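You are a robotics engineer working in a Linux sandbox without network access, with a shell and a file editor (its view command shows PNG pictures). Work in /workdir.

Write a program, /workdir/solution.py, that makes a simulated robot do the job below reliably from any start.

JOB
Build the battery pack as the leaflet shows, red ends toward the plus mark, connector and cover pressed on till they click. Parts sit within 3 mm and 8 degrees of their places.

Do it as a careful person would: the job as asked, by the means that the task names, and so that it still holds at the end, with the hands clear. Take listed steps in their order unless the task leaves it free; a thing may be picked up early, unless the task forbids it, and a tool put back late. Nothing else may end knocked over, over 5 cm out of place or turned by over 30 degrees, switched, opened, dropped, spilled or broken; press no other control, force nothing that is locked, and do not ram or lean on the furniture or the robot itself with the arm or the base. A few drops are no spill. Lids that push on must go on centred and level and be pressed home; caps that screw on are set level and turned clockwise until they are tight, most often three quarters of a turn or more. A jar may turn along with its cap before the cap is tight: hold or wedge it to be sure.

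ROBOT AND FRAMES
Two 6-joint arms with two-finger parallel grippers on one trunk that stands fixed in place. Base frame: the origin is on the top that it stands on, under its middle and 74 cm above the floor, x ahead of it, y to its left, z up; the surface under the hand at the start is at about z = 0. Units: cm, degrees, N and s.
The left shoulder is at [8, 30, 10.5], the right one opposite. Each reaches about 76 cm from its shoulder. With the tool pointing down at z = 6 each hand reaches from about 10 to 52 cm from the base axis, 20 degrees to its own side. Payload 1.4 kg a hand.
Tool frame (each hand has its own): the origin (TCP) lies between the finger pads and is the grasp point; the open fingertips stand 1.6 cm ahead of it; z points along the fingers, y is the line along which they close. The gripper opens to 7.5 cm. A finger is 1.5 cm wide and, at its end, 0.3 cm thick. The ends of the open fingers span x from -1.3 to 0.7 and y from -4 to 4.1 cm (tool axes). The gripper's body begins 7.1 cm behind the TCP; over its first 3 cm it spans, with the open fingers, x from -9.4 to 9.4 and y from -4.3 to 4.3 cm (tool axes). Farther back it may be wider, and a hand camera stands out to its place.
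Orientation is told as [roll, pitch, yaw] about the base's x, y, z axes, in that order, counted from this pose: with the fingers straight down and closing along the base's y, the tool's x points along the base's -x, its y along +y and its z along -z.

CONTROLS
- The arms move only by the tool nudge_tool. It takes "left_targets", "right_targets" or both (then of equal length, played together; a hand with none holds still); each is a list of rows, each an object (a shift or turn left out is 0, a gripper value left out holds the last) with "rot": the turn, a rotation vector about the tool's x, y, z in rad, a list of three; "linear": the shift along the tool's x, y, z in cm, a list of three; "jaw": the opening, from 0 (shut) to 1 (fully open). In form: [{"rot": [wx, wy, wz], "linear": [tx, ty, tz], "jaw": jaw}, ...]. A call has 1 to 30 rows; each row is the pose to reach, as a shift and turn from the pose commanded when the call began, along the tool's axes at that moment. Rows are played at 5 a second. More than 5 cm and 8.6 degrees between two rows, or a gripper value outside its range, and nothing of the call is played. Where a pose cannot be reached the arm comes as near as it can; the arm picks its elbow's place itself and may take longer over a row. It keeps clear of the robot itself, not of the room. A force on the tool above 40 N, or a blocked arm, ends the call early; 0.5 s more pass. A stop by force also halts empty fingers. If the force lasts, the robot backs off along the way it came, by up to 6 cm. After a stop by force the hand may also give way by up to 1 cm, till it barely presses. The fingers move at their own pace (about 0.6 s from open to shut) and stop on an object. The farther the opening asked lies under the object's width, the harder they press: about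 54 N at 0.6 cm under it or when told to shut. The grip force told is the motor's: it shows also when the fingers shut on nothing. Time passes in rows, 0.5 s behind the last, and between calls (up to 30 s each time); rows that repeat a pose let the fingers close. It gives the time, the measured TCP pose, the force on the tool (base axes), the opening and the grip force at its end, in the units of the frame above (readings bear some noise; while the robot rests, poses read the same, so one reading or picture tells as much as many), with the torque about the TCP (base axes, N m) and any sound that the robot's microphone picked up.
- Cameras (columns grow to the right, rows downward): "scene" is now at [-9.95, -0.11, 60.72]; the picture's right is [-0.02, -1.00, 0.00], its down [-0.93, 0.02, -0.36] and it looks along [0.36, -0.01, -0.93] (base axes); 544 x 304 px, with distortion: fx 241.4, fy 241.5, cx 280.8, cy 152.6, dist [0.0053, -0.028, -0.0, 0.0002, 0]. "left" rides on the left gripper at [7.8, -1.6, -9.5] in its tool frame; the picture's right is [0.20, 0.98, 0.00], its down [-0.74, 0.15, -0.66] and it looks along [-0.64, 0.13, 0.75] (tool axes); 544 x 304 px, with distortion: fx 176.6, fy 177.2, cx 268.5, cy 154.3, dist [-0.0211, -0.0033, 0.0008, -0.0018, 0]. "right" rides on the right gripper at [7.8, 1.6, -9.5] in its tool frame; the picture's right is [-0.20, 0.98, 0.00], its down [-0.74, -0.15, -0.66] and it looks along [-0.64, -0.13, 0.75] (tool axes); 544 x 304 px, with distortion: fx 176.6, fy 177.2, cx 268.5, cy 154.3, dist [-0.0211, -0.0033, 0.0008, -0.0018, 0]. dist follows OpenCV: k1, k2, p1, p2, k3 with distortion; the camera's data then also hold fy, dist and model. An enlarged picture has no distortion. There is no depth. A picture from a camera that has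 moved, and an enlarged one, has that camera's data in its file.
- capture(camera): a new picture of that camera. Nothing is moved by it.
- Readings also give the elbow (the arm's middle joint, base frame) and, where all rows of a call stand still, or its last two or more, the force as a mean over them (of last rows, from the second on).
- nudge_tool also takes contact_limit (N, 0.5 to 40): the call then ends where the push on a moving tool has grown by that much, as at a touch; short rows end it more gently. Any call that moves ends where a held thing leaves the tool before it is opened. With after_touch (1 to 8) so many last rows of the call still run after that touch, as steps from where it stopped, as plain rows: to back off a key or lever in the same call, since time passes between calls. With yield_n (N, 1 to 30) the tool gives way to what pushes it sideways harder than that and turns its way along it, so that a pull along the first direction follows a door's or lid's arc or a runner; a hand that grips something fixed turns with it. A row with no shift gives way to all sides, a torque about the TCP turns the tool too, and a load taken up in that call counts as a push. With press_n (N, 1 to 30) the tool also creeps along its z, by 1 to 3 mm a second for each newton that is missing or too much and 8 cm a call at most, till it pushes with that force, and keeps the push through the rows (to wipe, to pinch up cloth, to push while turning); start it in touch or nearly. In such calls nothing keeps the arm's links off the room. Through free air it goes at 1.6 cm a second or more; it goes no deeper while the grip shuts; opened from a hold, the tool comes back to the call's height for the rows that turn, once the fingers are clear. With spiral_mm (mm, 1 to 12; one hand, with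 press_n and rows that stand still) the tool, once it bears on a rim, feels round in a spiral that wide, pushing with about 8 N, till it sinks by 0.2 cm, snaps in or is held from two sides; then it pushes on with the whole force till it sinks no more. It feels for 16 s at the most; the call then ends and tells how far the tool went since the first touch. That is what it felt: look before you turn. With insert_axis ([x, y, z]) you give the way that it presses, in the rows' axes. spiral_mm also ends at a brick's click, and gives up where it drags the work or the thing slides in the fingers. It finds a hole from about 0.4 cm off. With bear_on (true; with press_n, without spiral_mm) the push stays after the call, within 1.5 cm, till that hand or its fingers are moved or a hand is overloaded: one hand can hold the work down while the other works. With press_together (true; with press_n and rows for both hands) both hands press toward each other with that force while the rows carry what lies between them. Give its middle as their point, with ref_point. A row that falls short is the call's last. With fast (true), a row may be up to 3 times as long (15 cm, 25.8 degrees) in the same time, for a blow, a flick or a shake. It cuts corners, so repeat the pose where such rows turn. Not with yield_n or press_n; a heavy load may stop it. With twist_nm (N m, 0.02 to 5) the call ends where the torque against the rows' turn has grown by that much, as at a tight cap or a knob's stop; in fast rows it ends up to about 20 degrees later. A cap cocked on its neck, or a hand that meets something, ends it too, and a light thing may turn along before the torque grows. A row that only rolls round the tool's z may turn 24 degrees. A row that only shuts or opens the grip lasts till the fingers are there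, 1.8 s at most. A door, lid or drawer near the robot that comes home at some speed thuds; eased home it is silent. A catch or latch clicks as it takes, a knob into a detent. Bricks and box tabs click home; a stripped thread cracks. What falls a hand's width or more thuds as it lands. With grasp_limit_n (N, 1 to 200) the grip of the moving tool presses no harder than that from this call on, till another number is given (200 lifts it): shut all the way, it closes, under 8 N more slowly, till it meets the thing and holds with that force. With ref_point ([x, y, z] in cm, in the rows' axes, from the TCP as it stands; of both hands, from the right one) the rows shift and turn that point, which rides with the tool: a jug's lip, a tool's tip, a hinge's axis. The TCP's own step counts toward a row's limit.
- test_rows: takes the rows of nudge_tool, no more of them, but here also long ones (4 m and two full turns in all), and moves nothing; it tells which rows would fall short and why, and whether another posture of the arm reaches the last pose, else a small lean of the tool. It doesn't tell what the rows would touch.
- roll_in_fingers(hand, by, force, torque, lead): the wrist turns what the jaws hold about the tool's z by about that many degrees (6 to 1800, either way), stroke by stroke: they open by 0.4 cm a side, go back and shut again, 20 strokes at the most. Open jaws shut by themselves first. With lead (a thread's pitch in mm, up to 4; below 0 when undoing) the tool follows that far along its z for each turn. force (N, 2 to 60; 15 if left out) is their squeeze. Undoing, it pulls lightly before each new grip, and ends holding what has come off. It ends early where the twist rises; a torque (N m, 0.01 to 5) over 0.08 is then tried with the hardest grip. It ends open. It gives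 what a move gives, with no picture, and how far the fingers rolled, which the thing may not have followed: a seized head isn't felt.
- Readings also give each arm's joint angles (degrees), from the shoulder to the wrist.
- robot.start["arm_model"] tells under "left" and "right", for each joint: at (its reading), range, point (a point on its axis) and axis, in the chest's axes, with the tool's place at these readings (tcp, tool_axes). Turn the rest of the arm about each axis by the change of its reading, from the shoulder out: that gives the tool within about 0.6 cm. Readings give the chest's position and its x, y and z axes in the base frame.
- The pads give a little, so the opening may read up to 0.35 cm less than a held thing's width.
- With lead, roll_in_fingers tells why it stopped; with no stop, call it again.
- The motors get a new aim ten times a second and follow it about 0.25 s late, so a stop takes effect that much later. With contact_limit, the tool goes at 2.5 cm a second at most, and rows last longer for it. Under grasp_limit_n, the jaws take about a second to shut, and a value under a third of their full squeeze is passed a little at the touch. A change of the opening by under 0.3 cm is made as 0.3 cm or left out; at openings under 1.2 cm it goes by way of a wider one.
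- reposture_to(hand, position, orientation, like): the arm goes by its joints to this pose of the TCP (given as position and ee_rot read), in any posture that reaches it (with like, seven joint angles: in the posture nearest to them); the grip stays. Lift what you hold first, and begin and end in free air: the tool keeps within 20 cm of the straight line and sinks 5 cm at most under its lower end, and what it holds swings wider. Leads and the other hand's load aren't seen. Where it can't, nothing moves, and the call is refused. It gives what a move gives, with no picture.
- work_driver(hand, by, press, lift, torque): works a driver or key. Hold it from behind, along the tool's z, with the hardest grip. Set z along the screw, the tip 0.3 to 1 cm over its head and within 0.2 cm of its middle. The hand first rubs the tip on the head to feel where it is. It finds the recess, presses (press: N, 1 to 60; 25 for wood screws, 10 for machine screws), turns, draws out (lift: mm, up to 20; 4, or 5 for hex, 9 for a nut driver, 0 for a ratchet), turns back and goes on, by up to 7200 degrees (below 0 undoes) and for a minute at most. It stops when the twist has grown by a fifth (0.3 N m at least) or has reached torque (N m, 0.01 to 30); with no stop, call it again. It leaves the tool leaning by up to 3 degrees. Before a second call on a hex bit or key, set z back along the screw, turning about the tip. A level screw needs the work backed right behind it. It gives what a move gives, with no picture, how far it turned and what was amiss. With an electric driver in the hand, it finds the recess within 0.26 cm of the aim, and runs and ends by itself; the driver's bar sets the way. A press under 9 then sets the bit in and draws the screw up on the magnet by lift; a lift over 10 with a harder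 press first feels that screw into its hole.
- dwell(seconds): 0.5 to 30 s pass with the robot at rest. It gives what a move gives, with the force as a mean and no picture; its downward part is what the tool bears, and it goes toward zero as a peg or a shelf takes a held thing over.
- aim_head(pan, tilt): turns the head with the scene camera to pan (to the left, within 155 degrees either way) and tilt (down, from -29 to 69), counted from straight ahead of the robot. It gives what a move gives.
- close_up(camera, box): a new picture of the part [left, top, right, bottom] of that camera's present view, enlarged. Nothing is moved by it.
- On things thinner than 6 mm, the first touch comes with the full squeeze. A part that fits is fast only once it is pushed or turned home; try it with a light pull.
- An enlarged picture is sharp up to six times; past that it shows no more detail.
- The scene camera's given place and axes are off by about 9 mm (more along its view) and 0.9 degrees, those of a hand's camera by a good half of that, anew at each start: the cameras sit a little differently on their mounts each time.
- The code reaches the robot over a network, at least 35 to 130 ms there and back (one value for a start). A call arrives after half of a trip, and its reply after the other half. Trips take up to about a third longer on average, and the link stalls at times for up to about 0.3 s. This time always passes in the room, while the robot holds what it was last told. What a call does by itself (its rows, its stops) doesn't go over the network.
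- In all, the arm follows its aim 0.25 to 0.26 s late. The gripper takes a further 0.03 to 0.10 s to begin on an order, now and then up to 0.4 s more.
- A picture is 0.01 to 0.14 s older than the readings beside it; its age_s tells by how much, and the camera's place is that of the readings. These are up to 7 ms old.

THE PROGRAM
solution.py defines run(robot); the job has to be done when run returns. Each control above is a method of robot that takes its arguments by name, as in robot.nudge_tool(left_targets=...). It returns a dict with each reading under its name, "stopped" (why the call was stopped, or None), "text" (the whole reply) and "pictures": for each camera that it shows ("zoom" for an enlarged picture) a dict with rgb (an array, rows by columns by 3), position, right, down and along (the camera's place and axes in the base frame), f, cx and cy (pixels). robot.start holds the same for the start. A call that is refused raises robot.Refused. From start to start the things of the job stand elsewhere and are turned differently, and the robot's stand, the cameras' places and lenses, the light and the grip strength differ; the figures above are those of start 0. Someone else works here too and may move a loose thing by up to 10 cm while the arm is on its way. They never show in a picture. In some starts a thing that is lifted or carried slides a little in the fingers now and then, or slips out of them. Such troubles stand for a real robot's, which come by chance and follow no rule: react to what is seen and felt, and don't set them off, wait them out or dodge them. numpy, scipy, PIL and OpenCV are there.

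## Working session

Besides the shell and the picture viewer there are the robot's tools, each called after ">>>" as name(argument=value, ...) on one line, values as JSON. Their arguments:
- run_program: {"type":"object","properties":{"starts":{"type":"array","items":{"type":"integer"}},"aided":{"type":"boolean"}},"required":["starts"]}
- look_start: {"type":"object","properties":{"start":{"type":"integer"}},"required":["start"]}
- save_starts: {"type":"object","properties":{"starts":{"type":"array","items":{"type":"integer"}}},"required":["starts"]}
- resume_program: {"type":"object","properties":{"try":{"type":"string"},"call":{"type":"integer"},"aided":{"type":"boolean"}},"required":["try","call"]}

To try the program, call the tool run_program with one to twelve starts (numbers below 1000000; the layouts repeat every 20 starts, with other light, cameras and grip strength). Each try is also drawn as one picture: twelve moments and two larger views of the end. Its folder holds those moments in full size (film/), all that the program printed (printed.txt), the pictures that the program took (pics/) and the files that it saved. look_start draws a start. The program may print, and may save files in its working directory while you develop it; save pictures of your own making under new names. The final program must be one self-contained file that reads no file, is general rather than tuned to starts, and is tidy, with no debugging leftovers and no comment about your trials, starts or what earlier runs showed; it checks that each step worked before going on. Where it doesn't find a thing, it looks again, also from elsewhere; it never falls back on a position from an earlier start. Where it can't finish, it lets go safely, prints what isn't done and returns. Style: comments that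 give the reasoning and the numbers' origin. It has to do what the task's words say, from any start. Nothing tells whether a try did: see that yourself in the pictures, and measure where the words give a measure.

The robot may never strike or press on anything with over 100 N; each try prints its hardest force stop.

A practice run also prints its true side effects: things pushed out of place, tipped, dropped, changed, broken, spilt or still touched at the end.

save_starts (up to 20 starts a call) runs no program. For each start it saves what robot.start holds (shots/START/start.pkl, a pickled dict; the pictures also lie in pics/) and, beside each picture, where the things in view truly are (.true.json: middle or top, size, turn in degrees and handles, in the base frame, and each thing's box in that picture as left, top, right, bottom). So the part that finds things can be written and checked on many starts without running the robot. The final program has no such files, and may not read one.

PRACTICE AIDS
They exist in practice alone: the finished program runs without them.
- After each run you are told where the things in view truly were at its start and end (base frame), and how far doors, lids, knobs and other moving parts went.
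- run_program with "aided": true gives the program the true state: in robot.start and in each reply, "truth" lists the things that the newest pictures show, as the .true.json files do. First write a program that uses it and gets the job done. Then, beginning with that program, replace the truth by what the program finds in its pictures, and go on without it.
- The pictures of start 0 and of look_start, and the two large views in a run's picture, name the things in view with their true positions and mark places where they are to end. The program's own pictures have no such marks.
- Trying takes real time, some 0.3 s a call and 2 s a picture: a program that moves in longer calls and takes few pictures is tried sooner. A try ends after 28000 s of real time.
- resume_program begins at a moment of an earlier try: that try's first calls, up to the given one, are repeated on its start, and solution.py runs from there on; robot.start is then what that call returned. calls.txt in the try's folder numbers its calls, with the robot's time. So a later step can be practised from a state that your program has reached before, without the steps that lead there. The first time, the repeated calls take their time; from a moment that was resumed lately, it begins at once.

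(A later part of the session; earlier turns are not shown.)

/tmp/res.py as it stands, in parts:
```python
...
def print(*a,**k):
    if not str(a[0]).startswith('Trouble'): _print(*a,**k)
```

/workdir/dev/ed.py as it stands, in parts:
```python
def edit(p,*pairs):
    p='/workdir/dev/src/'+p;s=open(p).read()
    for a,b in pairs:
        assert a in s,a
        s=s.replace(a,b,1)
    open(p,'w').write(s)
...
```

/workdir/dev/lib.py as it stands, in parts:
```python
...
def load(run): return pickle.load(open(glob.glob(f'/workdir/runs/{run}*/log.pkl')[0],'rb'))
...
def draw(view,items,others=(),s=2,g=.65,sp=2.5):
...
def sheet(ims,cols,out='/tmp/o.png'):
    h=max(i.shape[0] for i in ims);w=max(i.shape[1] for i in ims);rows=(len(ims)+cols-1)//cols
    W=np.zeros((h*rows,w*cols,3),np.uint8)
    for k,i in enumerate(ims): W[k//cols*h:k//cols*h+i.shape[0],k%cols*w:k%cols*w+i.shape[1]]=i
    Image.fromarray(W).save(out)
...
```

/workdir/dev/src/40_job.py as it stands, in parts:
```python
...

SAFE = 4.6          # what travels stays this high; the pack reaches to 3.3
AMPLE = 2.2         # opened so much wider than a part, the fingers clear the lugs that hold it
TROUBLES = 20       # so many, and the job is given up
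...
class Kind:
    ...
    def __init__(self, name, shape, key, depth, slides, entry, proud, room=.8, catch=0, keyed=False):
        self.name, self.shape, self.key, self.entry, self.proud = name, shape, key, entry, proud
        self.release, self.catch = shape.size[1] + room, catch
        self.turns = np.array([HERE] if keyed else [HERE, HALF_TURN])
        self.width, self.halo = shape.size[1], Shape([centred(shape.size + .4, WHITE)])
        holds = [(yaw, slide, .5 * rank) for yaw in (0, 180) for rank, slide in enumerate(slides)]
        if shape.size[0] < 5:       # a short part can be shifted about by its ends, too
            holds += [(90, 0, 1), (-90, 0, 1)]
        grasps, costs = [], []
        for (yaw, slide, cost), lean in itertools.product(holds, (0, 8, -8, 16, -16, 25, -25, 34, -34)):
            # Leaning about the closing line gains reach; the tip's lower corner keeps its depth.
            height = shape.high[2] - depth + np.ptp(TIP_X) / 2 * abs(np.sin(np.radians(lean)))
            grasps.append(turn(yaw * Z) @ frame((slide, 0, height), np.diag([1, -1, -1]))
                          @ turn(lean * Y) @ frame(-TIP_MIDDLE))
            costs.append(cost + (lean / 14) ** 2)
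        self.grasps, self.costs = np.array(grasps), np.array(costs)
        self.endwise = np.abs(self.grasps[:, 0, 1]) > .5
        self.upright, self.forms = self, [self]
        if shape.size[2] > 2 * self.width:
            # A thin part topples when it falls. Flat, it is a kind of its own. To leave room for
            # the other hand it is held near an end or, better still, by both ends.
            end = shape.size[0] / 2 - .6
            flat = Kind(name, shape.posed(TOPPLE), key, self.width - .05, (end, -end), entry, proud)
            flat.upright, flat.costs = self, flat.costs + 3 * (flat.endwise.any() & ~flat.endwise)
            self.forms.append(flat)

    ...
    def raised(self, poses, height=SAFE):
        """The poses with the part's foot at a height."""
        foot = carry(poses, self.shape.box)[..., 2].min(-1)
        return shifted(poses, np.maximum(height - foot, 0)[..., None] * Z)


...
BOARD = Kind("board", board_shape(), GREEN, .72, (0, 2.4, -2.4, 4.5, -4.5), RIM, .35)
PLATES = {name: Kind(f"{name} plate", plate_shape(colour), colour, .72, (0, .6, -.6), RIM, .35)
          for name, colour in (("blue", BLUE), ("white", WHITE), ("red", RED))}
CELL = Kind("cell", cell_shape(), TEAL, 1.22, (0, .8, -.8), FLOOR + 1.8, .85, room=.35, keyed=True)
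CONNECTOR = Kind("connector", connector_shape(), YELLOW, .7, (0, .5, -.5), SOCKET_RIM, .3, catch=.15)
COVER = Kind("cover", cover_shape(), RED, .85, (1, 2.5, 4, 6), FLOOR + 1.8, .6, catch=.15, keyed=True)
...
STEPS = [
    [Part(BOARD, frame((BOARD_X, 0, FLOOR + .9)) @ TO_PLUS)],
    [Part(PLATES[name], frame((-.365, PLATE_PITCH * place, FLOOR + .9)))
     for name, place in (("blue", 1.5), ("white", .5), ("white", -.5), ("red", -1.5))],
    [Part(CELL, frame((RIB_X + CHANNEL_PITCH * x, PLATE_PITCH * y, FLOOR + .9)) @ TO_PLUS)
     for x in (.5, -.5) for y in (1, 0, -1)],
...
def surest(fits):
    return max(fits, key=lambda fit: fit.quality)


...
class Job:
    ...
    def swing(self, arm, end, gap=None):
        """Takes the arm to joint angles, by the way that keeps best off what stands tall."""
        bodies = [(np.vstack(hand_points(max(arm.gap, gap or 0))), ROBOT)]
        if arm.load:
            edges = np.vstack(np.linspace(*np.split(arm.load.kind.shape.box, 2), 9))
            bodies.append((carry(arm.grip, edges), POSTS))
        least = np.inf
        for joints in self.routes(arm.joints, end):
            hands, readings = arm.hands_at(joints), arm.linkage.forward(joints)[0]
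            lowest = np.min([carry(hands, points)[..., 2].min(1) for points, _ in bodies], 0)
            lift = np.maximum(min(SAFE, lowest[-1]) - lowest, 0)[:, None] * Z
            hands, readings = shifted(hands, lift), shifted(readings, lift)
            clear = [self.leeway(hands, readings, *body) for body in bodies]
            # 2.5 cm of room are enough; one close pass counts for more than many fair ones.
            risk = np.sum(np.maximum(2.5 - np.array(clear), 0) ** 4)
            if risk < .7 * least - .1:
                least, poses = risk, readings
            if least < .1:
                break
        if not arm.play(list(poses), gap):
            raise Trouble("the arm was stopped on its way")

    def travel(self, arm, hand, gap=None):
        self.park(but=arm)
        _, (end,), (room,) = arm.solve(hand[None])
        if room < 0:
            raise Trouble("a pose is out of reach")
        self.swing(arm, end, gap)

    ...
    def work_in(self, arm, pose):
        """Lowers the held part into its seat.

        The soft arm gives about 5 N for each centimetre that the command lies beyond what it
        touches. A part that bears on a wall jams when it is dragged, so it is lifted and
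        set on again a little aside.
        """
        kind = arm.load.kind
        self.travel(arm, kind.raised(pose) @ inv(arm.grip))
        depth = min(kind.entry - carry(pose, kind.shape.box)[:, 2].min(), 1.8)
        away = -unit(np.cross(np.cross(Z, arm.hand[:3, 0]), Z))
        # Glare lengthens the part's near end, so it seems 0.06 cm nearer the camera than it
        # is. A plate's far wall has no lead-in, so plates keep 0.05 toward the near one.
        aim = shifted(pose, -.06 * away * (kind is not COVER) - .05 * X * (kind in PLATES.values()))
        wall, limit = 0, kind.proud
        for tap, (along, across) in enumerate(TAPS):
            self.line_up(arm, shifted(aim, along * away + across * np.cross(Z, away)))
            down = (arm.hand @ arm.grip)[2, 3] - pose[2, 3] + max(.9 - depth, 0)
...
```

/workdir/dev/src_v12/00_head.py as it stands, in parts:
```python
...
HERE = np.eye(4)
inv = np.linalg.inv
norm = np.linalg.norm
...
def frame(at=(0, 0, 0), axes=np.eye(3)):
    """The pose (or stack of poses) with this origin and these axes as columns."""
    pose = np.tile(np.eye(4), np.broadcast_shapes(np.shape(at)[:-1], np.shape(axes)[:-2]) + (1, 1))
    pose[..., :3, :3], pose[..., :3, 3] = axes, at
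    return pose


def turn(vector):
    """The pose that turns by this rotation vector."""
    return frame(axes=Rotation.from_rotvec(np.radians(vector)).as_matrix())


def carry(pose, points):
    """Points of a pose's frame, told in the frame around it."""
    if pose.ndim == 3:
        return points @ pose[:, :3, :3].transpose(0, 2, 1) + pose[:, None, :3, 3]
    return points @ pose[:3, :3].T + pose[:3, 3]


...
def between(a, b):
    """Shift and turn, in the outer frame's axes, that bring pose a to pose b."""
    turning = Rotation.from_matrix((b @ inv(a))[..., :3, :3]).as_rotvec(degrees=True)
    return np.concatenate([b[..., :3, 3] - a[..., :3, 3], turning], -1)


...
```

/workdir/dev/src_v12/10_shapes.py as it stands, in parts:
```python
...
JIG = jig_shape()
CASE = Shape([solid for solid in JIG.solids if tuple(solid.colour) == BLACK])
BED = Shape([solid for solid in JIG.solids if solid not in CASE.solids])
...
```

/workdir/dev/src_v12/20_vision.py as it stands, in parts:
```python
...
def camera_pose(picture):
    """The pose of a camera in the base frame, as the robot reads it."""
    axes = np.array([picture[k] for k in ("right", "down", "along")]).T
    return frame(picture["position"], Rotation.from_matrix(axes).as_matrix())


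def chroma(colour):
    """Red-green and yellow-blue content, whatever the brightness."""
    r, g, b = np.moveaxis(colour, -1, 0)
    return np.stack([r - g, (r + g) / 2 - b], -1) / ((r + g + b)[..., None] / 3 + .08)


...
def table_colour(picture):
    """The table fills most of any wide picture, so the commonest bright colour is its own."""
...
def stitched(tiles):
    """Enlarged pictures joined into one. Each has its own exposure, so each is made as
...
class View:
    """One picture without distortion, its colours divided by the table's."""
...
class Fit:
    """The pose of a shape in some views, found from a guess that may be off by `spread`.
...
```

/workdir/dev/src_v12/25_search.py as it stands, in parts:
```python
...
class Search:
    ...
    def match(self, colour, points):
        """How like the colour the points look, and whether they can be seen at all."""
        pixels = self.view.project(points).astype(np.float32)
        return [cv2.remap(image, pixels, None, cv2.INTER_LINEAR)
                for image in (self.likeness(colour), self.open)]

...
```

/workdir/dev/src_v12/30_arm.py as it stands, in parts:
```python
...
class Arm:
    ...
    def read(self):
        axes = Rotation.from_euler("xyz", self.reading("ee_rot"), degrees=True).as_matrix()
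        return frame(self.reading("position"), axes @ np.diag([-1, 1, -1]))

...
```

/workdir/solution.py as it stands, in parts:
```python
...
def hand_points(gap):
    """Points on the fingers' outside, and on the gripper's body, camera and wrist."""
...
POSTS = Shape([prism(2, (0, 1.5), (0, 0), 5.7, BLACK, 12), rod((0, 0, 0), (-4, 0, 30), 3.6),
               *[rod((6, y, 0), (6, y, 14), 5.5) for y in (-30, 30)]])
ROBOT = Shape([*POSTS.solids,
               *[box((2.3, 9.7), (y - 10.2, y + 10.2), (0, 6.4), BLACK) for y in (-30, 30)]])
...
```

View /tmp/o.png

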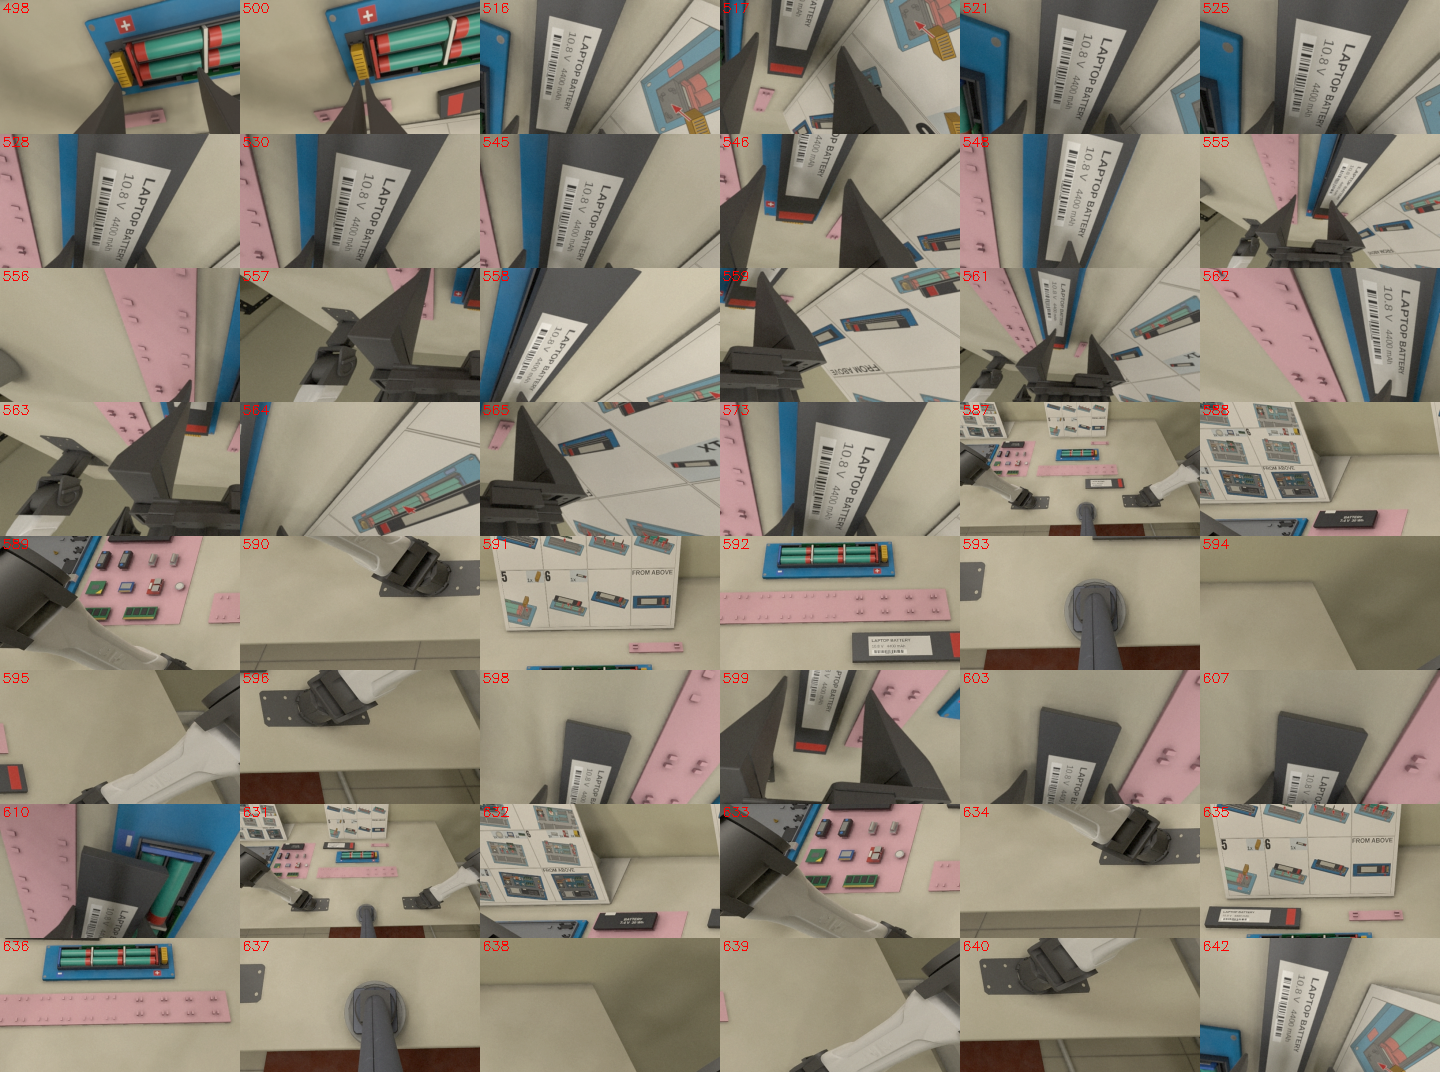

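```bash
cd /workdir && ls runs/075_start10442/film; python3 - <<'E'
exec(open('dev/lib.py').read())
R='/workdir/runs/075_start10442/'
def cam(n,k='zoom'):
    j=json.load(open(R+'pics/%03d_%s.json'%(n,k)));return j
print(cam(610).keys())
j0=cam(0,'left');T0=frame((39.76,29.65,10.99),np.diag([-1,1,-1]))
for n in (521,525,528,530,545,548,573,603,607,610,647,652,655,659,673,676):
    j=cam(n);P=camera_pose(j)
    M=frame((7.8,-1.6,-9.5),np.array([[.2,.98,0],[-.74,.15,-.66],[-.64,.13,.75]]).T);M[:3,:3]=Rotation.from_matrix(M[:3,:3]).as_matrix()
    H=P@inv(M);print(n,H[:3,3].round(2),Rotation.from_matrix(H[:3,:3]@np.diag([-1,1,-1])).as_euler('xyz',degrees=True).round(1))
fl=sorted(glob.glob(R+'film/*'));print(fl[-3:])
ims=[np.array(Image.open(f).convert('RGB').resize((544,304))) for f in [fl[10]]+[R+'pics/%03d_zoom.png'%n for n in (610,530,545,659,673)]]
sheet([((i/255.)**.75*255).astype(np.uint8) for i in ims],3)
E
```

```text
00_0s.png
01_39s.png
02_86s.png
03_114s.png
04_159s.png
05_198s.png
06_276s.png
07_340s.png
08_465s.png
09_612s.png
10_794s.png
11_879s.png
dict_keys(['position', 'right', 'down', 'along', 'f', 'cx', 'cy', 'age_s'])
521 [48.02 15.57  3.11] [ -1.7  -8.5 -77.3]
525 [48.13 15.5   2.08] [ -1.4  -8.6 -77.3]
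528 [37.89  6.51  6.44] [ -2.1  -8.5 -85.4]
530 [37.84  6.54  5.52] [ -2.1  -8.5 -85.4]
545 [37.81  6.52  7.03] [ -1.8  -8.3 -85.7]
548 [37.93  5.35  7.58] [ -1.2  -0.5 -85.7]
573 [38.27  6.33  7.31] [ -3.   -6.4 -85.6]
603 [15.86 -4.7   3.72] [ -1.5  -0.4 -85.7]
607 [15.82 -4.76  2.35] [ -1.4  -0.4 -85.8]
610 [34.26 10.74  6.5 ] [ -9.6  -0.4 -88.5]
647 [47.72 19.85  3.17] [ -0.9  -0.4 -88.2]
652 [47.79 19.86  1.86] [ -0.6  -0.4 -88.1]
655 [38.12  6.4   6.24] [ -1.4  -0.1 -85.9]
659 [37.91  6.35  5.48] [ -1.2  -0.6 -85.4]
673 [37.88  6.35  7.02] [ -1.3  -0.3 -85.5]
676 [37.91  5.45  7.54] [ -1.   -0.5 -85.6]
['/workdir/runs/075_start10442/film/09_612s.png', '/workdir/runs/075_start10442/film/10_794s.png', '/workdir/runs/075_start10442/film/11_879s.png']
```

View /tmp/o.png

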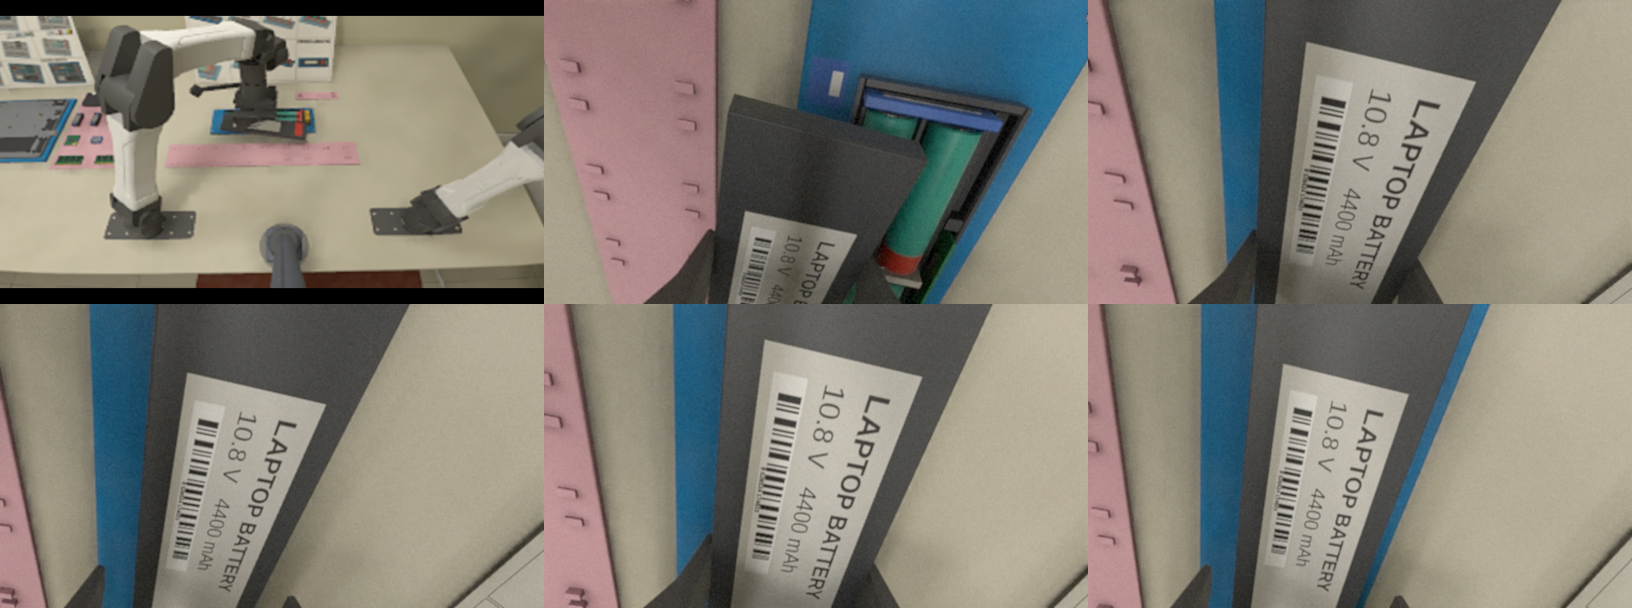

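```bash
cd /workdir && cat > /tmp/cv.py <<'E'
exec(open('dev/lib.py').read())
R='/workdir/runs/075_start10442/'
def pic(n,k='zoom'):
    j=json.load(open(R+'pics/%03d_%s.json'%(n,k)));j['rgb']=np.array(Image.open(R+'pics/%03d_%s.png'%(n,k)).convert('RGB'));return j
tint=table_colour(pic(0,'left'));base=frame((-38.3,-5,0))
def view(*ns):
    ts=[pic(n) for n in ns];p=stitched(ts);px=p['rgb'][::5,::5].reshape(-1,3)/tint;bare=px[(norm(chroma(px),axis=1)<.06)&(px[:,1]>.7),1]
    return View(p,tint*np.percentile(bare,65),base@camera_pose(ts[0]))
seat=STEPS[4][0].pose;ims=[]
# camera correction from a view without the cover
v=view(610);f=surest(Fit(JIG,frame((a,b,0)),[v],[],np.repeat((.6,2),3),frame(v.eye-9*Z),(40,16,6,3)) for a in(-1,0,1) for b in(-1,0,1));print('jig',f.quality,between(HERE,f.pose));v.pose=inv(f.pose)@v.pose
c=surest(Fit(COVER.shape,frame((-3.7,0,2.5+z))@seat@turn(p*Y),[v],[(JIG,HERE)],(.5,.5,.5,4,3,3),reaches=(40,16,6,3)) for p in(0,5,10) for z in(-1,0));print('610',c.quality,between(seat,c.pose),carry(c.pose,COVER.shape.box)[:,2].round(1))
ims.append(draw(v,[(COVER.shape,c.pose),(JIG,HERE)],s=1))
for ns in((545,546),(548,),(673,674),(676,)):
    v=view(*ns);f=surest(Fit(BED,frame((a,b,0)),[v],[(CASE,HERE),(COVER.shape,seat)],np.repeat((.4,1.5),3),frame(v.eye-9*Z),(32,16,6,3)) for a in(-1,0,1) for b in(-1,0,1));v.pose=inv(f.pose)@v.pose
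    c=Fit(COVER.shape,seat,[v],[(JIG,HERE)],(.3,.3,.3,2,2,1),reaches=(24,10,4,3));print(ns,round(f.quality,2),between(HERE,f.pose).round(1),round(c.quality,2),between(seat,c.pose).round(2))
    ims.append(draw(v,[(COVER.shape,c.pose),(BED,HERE)],s=1))
sheet(ims,3)
E
OMP_NUM_THREADS=1 python3 /tmp/cv.py
python3 - <<'E'
import glob,re,collections,pickle,numpy as np
C=collections.defaultdict(list)
for d in sorted(glob.glob('/workdir/runs/0[4567]*_*')):
    n=int(d.split('/')[-1][:3])
    if n not in(48,49,50,51,52,53,56,58,59,60,61,62,63,64,65,67,76): continue
    try: L=open(d+'/notes.txt').read().split('\n');c=pickle.load(open(d+'/calls.pkl','rb'))
    except: continue
    for i,l in enumerate(L):
        m=re.match(r'\[(\d+)\] plan \w+ cover .*grasp \[(.*?)\] \[(.*?)\]',l)
        if m:
            g=np.array(m.group(2).split(),float);z=np.array(m.group(3).split(),float)
            tl=[a['tilt'] for k in c[int(m.group(1)):] if k[2].get('est') for a in k[2].get('truth') or [] if 'cover' in a['name']]
            taps=sum(' left [' in x for x in L[i:]);tr=sum('TROUBLE' in x for x in L[i:])
            C[(round(abs(g[0]+1.6*z[0])-.3),round(abs(z[0]),2))].append((max(tl or [0]),taps,tr))
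for k in sorted(C): v=np.array(C[k]);print(k,len(v),'tilt',np.percentile(v[:,0],[50,90,100]),'taps',np.bincount(v[:,1].astype(int)),'troubles',(v[:,2]>0).sum())
E
```

```text
jig 0.2534562211981567 [ 0.424  0.651  0.475 -0.278  0.551  5.294]
610 0.7692307692307693 [-4.952 -0.733  1.118  7.703  8.121 -6.738] [5.1 6.2 4.2 5.4 2.3 3.4 1.4 2.6]
(545, 546) 0.58 [-0.3  0.   0.6 -0.9  1.5  4.5] 0.84 [ 0.18 -0.1   0.43  1.46  2.51 -0.2 ]
(548,) 1.0 [-0.4 -1.   0.5 -0.7  0.   4.5] 0.63 [ 0.35  0.18 -0.37  2.51  0.84 -0.17]
(673, 674) 0.76 [-0.4  0.5  0.6 -1.1  3.7  4.6] 0.96 [-0.17 -0.45  0.04 -0.16 -2.5   0.13]
(676,) 0.92 [-0.5 -0.   0.5 -1.1  1.5  4.6] 0.94 [-0.05 -0.06  0.12 -0.06 -0.3   0.06]
(0, np.float64(0.0)) 25 tilt [1.  2.2 3. ] taps [ 0 24  0  0  1] troubles 3
(0, np.float64(0.14)) 34 tilt [ 1.  1. 10.] taps [ 0 34] troubles 0
(0, np.float64(0.28)) 7 tilt [1. 1. 1.] taps [0 7] troubles 0
(0, np.float64(0.42)) 2 tilt [1. 1. 1.] taps [0 2] troubles 0
(1, np.float64(0.0)) 46 tilt [ 1.   1.5 11. ] taps [ 0 43  3] troubles 5
(1, np.float64(0.14)) 53 tilt [1. 1. 3.] taps [ 0 49  2  0  0  0  0  0  0  1  0  0  0  1] troubles 1
(1, np.float64(0.28)) 13 tilt [1. 1. 1.] taps [ 0 13] troubles 0
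(2, np.float64(0.0)) 2 tilt [2.  2.8 3. ] taps [0 2] troubles 0
(2, np.float64(0.14)) 7 tilt [ 1.   5.2 10. ] taps [0 7] troubles 0
(2, np.float64(0.28)) 7 tilt [1. 1. 1.] taps [0 7] troubles 0
(6, np.float64(0.0)) 12 tilt [ 1.   2.8 11. ] taps [ 0 12] troubles 1
(6, np.float64(0.14)) 2 tilt [1.5 1.9 2. ] taps [0 2] troubles 0
(6, np.float64(0.28)) 3 tilt [11. 11. 11.] taps [0 3] troubles 2
```

View /tmp/o.png

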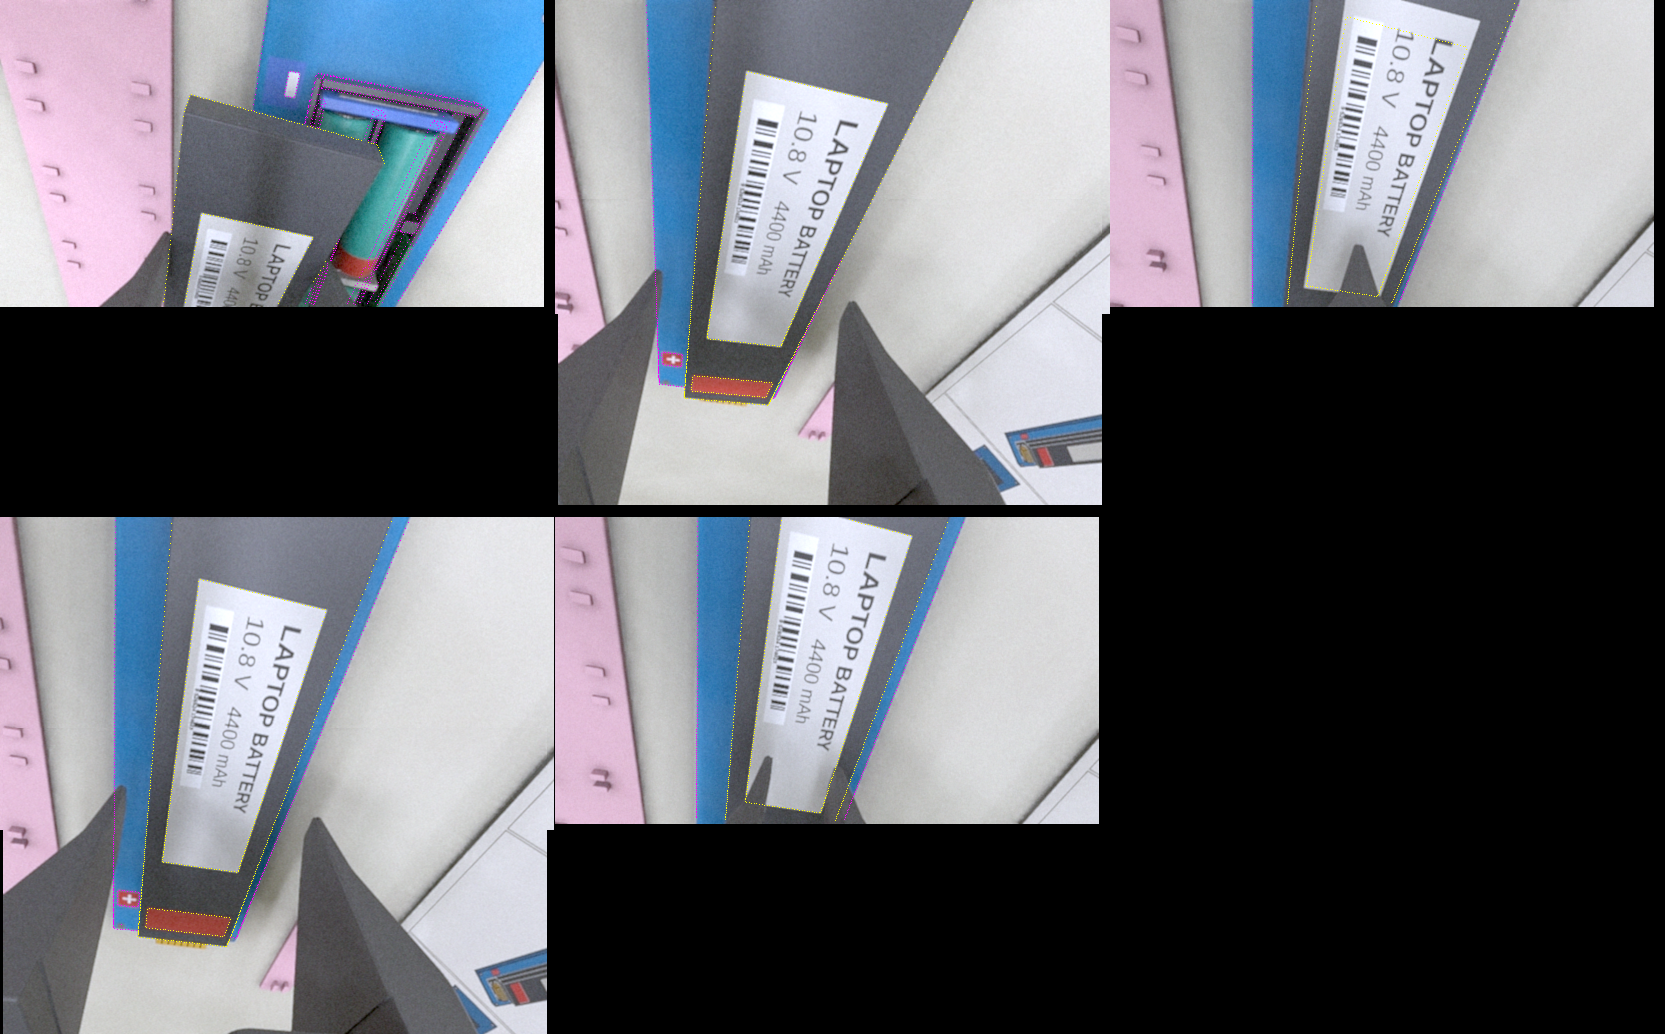

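```bash
cd /workdir && python3 - <<'E'
import glob,re,collections,pickle,numpy as np
for d in sorted(glob.glob('/workdir/runs/0[4567]*_*')):
    n=int(d.split('/')[-1][:3])
    if n not in(48,49,50,51,52,53,56,58,59,60,61,62,63,64,65,67,76): continue
    try: L=open(d+'/notes.txt').read().split('\n');c=pickle.load(open(d+'/calls.pkl','rb'))
    except: continue
    P=[(i,m) for i,l in enumerate(L) if (m:=re.match(r'\[(\d+)\] plan (\w+) cover \[(.*?)\] grasp \[(.*?)\] \[(.*?)\]',l))]
    for k,(i,m) in enumerate(P):
        i2,n2=(P[k+1][0],int(P[k+1][1].group(1))) if k+1<len(P) else (len(L),len(c))
        g=np.array(m.group(4).split(),float);z=np.array(m.group(5).split(),float);sl=round(abs(g[0]+1.6*z[0])-.3)
        tl=[int(a['tilt']) for q in c[int(m.group(1)):n2] if q[2].get('est') for a in q[2].get('truth') or [] if 'cover' in a['name']]
        tr=[x.split('TROUBLE')[1][:42] for x in L[i:i2] if 'TROUBLE' in x]
        if sl>=4 or max(tl or [0])>3 or tr: print(d.split('/')[-1],int(d.split('start')[1])%20,'try',k,m.group(2),'slide',sl,'lean',z[0].round(2),tl[:14],tr)
E
```

```text
048_start88 8 try 1 right slide 0 lean -0.14 [0, 0, 10, 1, 1, 1, 0, 0, 0, 0, 0, 0, 0, 0] []
049_start98 18 try 0 left slide 6 lean 0.0 [0, 1, 1, 1, 0, 0, 0, 0, 1, 1, 1, 1, 0, 0] []
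050_start1008 8 try 0 right slide 6 lean 0.14 [0, 0, 2, 1, 1, 0, 0, 0] []
050_start1020 0 try 0 left slide 1 lean 0.0 [0, 2] [' the cover has slipped out of the fingers']
050_start1020 0 try 1 right slide 6 lean -0.14 [0, 0, 0, 0, 0, 0, 0, 0, 0, 1, 1, 0, 0, 1] []
053_start3000 0 try 0 left slide 0 lean 0.0 [0, 1, 1, 1, 0, 0, 1, 1, 1, 1, 2, 2, 2, 2] [" the cover doesn't sit in its seat", " the fingers didn't close on the cover", " the jig isn't to be made out"]
053_start3000 0 try 1 right slide 0 lean 0.0 [] [" the cover isn't where it was"]
053_start3000 0 try 2 right slide 6 lean 0.0 [] []
053_start4020 0 try 0 left slide 0 lean 0.0 [] [' something holds the hand off its place']
056_start5000 0 try 0 left slide 1 lean 0.0 [0, 0, 0, 0, 0, 0, 0, 0, 0, 0, 0, 0, 0, 0] [" the cover doesn't sit in its seat"]
056_start5000 0 try 1 left slide 6 lean 0.0 [0, 1, 1, 1, 0, 0, 1, 0, 0, 1, 1, 0, 0, 0] []
056_start5018 18 try 0 left slide 6 lean 0.0 [0, 1, 1, 1, 0, 0, 0, 0, 0, 0, 0, 0, 0, 0] []
056_start5020 0 try 0 left slide 1 lean 0.0 [0, 0, 0, 0, 0, 0, 0, 2, 1, 1, 0, 1, 1, 1] [" the cover doesn't sit in its seat"]
056_start5020 0 try 1 left slide 6 lean 0.0 [0, 1, 0, 0, 0, 0, 0, 0, 0, 0, 0, 0, 0, 0] []
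056_start5040 0 try 0 left slide 1 lean 0.0 [0, 1, 0, 0, 0, 0, 0, 0, 0, 0, 2, 2, 2, 2] [" the cover doesn't sit in its seat"]
056_start5040 0 try 1 left slide 6 lean 0.0 [0, 1, 1, 1, 0, 0, 0, 0, 0, 0, 0, 0] []
058_start6018 18 try 0 left slide 6 lean 0.0 [0, 1, 1, 1, 0, 0, 0, 0, 0, 0, 0] []
061_start7009 9 try 1 left slide 6 lean 0.0 [] []
061_start7009 9 try 2 left slide 6 lean 0.0 [0, 1, 0, 0, 0, 0, 0, 0, 0, 0, 0, 0, 0, 0] []
063_start7109 9 try 0 left slide 1 lean 0.14 [0, 1, 1, 1, 1, 0, 0, 0, 0, 0, 0, 0, 0, 0] [" the cover doesn't go into its seat"]
063_start7109 9 try 1 left slide 6 lean 0.0 [0, 1, 0, 0, 0, 0, 0, 0, 1, 1, 0, 0, 0] []
064_start7060 0 try 0 left slide 1 lean 0.0 [0, 1, 10, 10] [' the cover has slipped out of the fingers']
064_start7060 0 try 1 left slide 6 lean 0.0 [10, 11] [' the cover has slipped out of the fingers']
064_start7060 0 try 2 left slide 6 lean 0.28 [7, 7] [' the cover has slipped out of the fingers']
064_start7060 0 try 3 right slide 6 lean -0.28 [10, 11, 10, 10] [' the cover has slipped out of the fingers']
064_start7060 0 try 4 right slide 6 lean -0.28 [10, 10, 10, 10, 10, 10, 9, 9, 9, 9, 8, 8, 0] []
064_start7118 18 try 0 left slide 6 lean 0.0 [0, 1, 1, 1, 0, 0, 0, 0, 0, 0, 0, 0, 0, 0] []
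```

```bash
cd /workdir && cat > /tmp/e.py <<'E'
exec(open('/workdir/dev/ed.py').read())
edit('40_job.py',
("""        self.release, self.catch = shape.size[1] + room, catch
""","""        self.release, self.catch = shape.size[1] + room, catch
        # A long part is carried higher: its end must clear the pack even if it tilts by 15 degrees.
        self.carried = max(SAFE, PACK + shape.size[0] / 2 * np.sin(np.radians(15)))
"""),
("""SAFE = 4.6          # what travels stays this high; the pack reaches to 3.3
""","""PACK, SAFE = 3.3, 4.6       # how high the pack reaches, and how high what travels stays
"""),
("""        bodies = [(np.vstack(hand_points(max(arm.gap, gap or 0))), ROBOT)]
        if arm.load:
            edges = np.vstack(np.linspace(*np.split(arm.load.kind.shape.box, 2), 9))
            bodies.append((carry(arm.grip, edges), POSTS))
""","""        bodies, height = [(np.vstack(hand_points(max(arm.gap, gap or 0))), ROBOT)], SAFE
        if arm.load:
            edges = np.vstack(np.linspace(*np.split(arm.load.kind.shape.box, 2), 9))
            bodies.append((carry(arm.grip, edges), POSTS))
            height = arm.load.kind.carried
"""),
("min(SAFE, lowest[-1])","min(height, lowest[-1])"),
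("""        self.travel(arm, kind.raised(pose) @ inv(arm.grip))
        depth =""","""        self.travel(arm, kind.raised(pose, kind.carried) @ inv(arm.grip))
        depth ="""))
E
python3 /tmp/e.py; ./mk.sh final; python3 - <<'E'
exec(open('/workdir/dev/lib.py').read())
print([(k.name,round(k.carried,2)) for k in (BOARD,CELL,CONNECTOR,COVER,PLATES['red'])])
E
sed -n '/^PACK/,/^HALF_TURN/p' solution.py; awk 'length>104' solution.py | wc -l
```

```text
[('board', np.float64(4.85)), ('cell', 4.6), ('connector', 4.6), ('cover', np.float64(6.2)), ('red plate', 4.6)]
PACK, SAFE = 3.3, 4.6       # how high the pack reaches, and how high what travels stays
AMPLE = 2.2         # opened so much wider than a part, the fingers clear the lugs that hold it
TROUBLES = 20       # so many, and the job is given up
# Where a part is tried, along and across its seat; the lead-ins catch 0.12 to each side.
TAPS = [(0, 0), (0, 0), (-.14, 0), (.14, 0), (0, .16), (0, -.16), (-.28, 0), (.28, 0),
        (-.14, .16), (.14, -.16), (-.14, -.16), (.14, .16)]
# A small sinking circle helps a part down the lead-ins; the soft arm follows only part of it.
WIGGLE = [(.4 * np.cos(a) * (i < 8), .4 * np.sin(a) * (i < 8), -.06 * i)
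          for i, a in enumerate(np.arange(9) * np.pi / 4)]
HALF_TURN, TOPPLE, BACK = turn(180 * Z), turn(90 * X), frame(-7 * Z)
0
```

```bash
cd /workdir && cp solution.py dev/final_c.py && cp -r dev/src dev/src_v13 && md5sum solution.py
```

```text
629b72287bb042cc5fe5eff2d28206f2  solution.py
```

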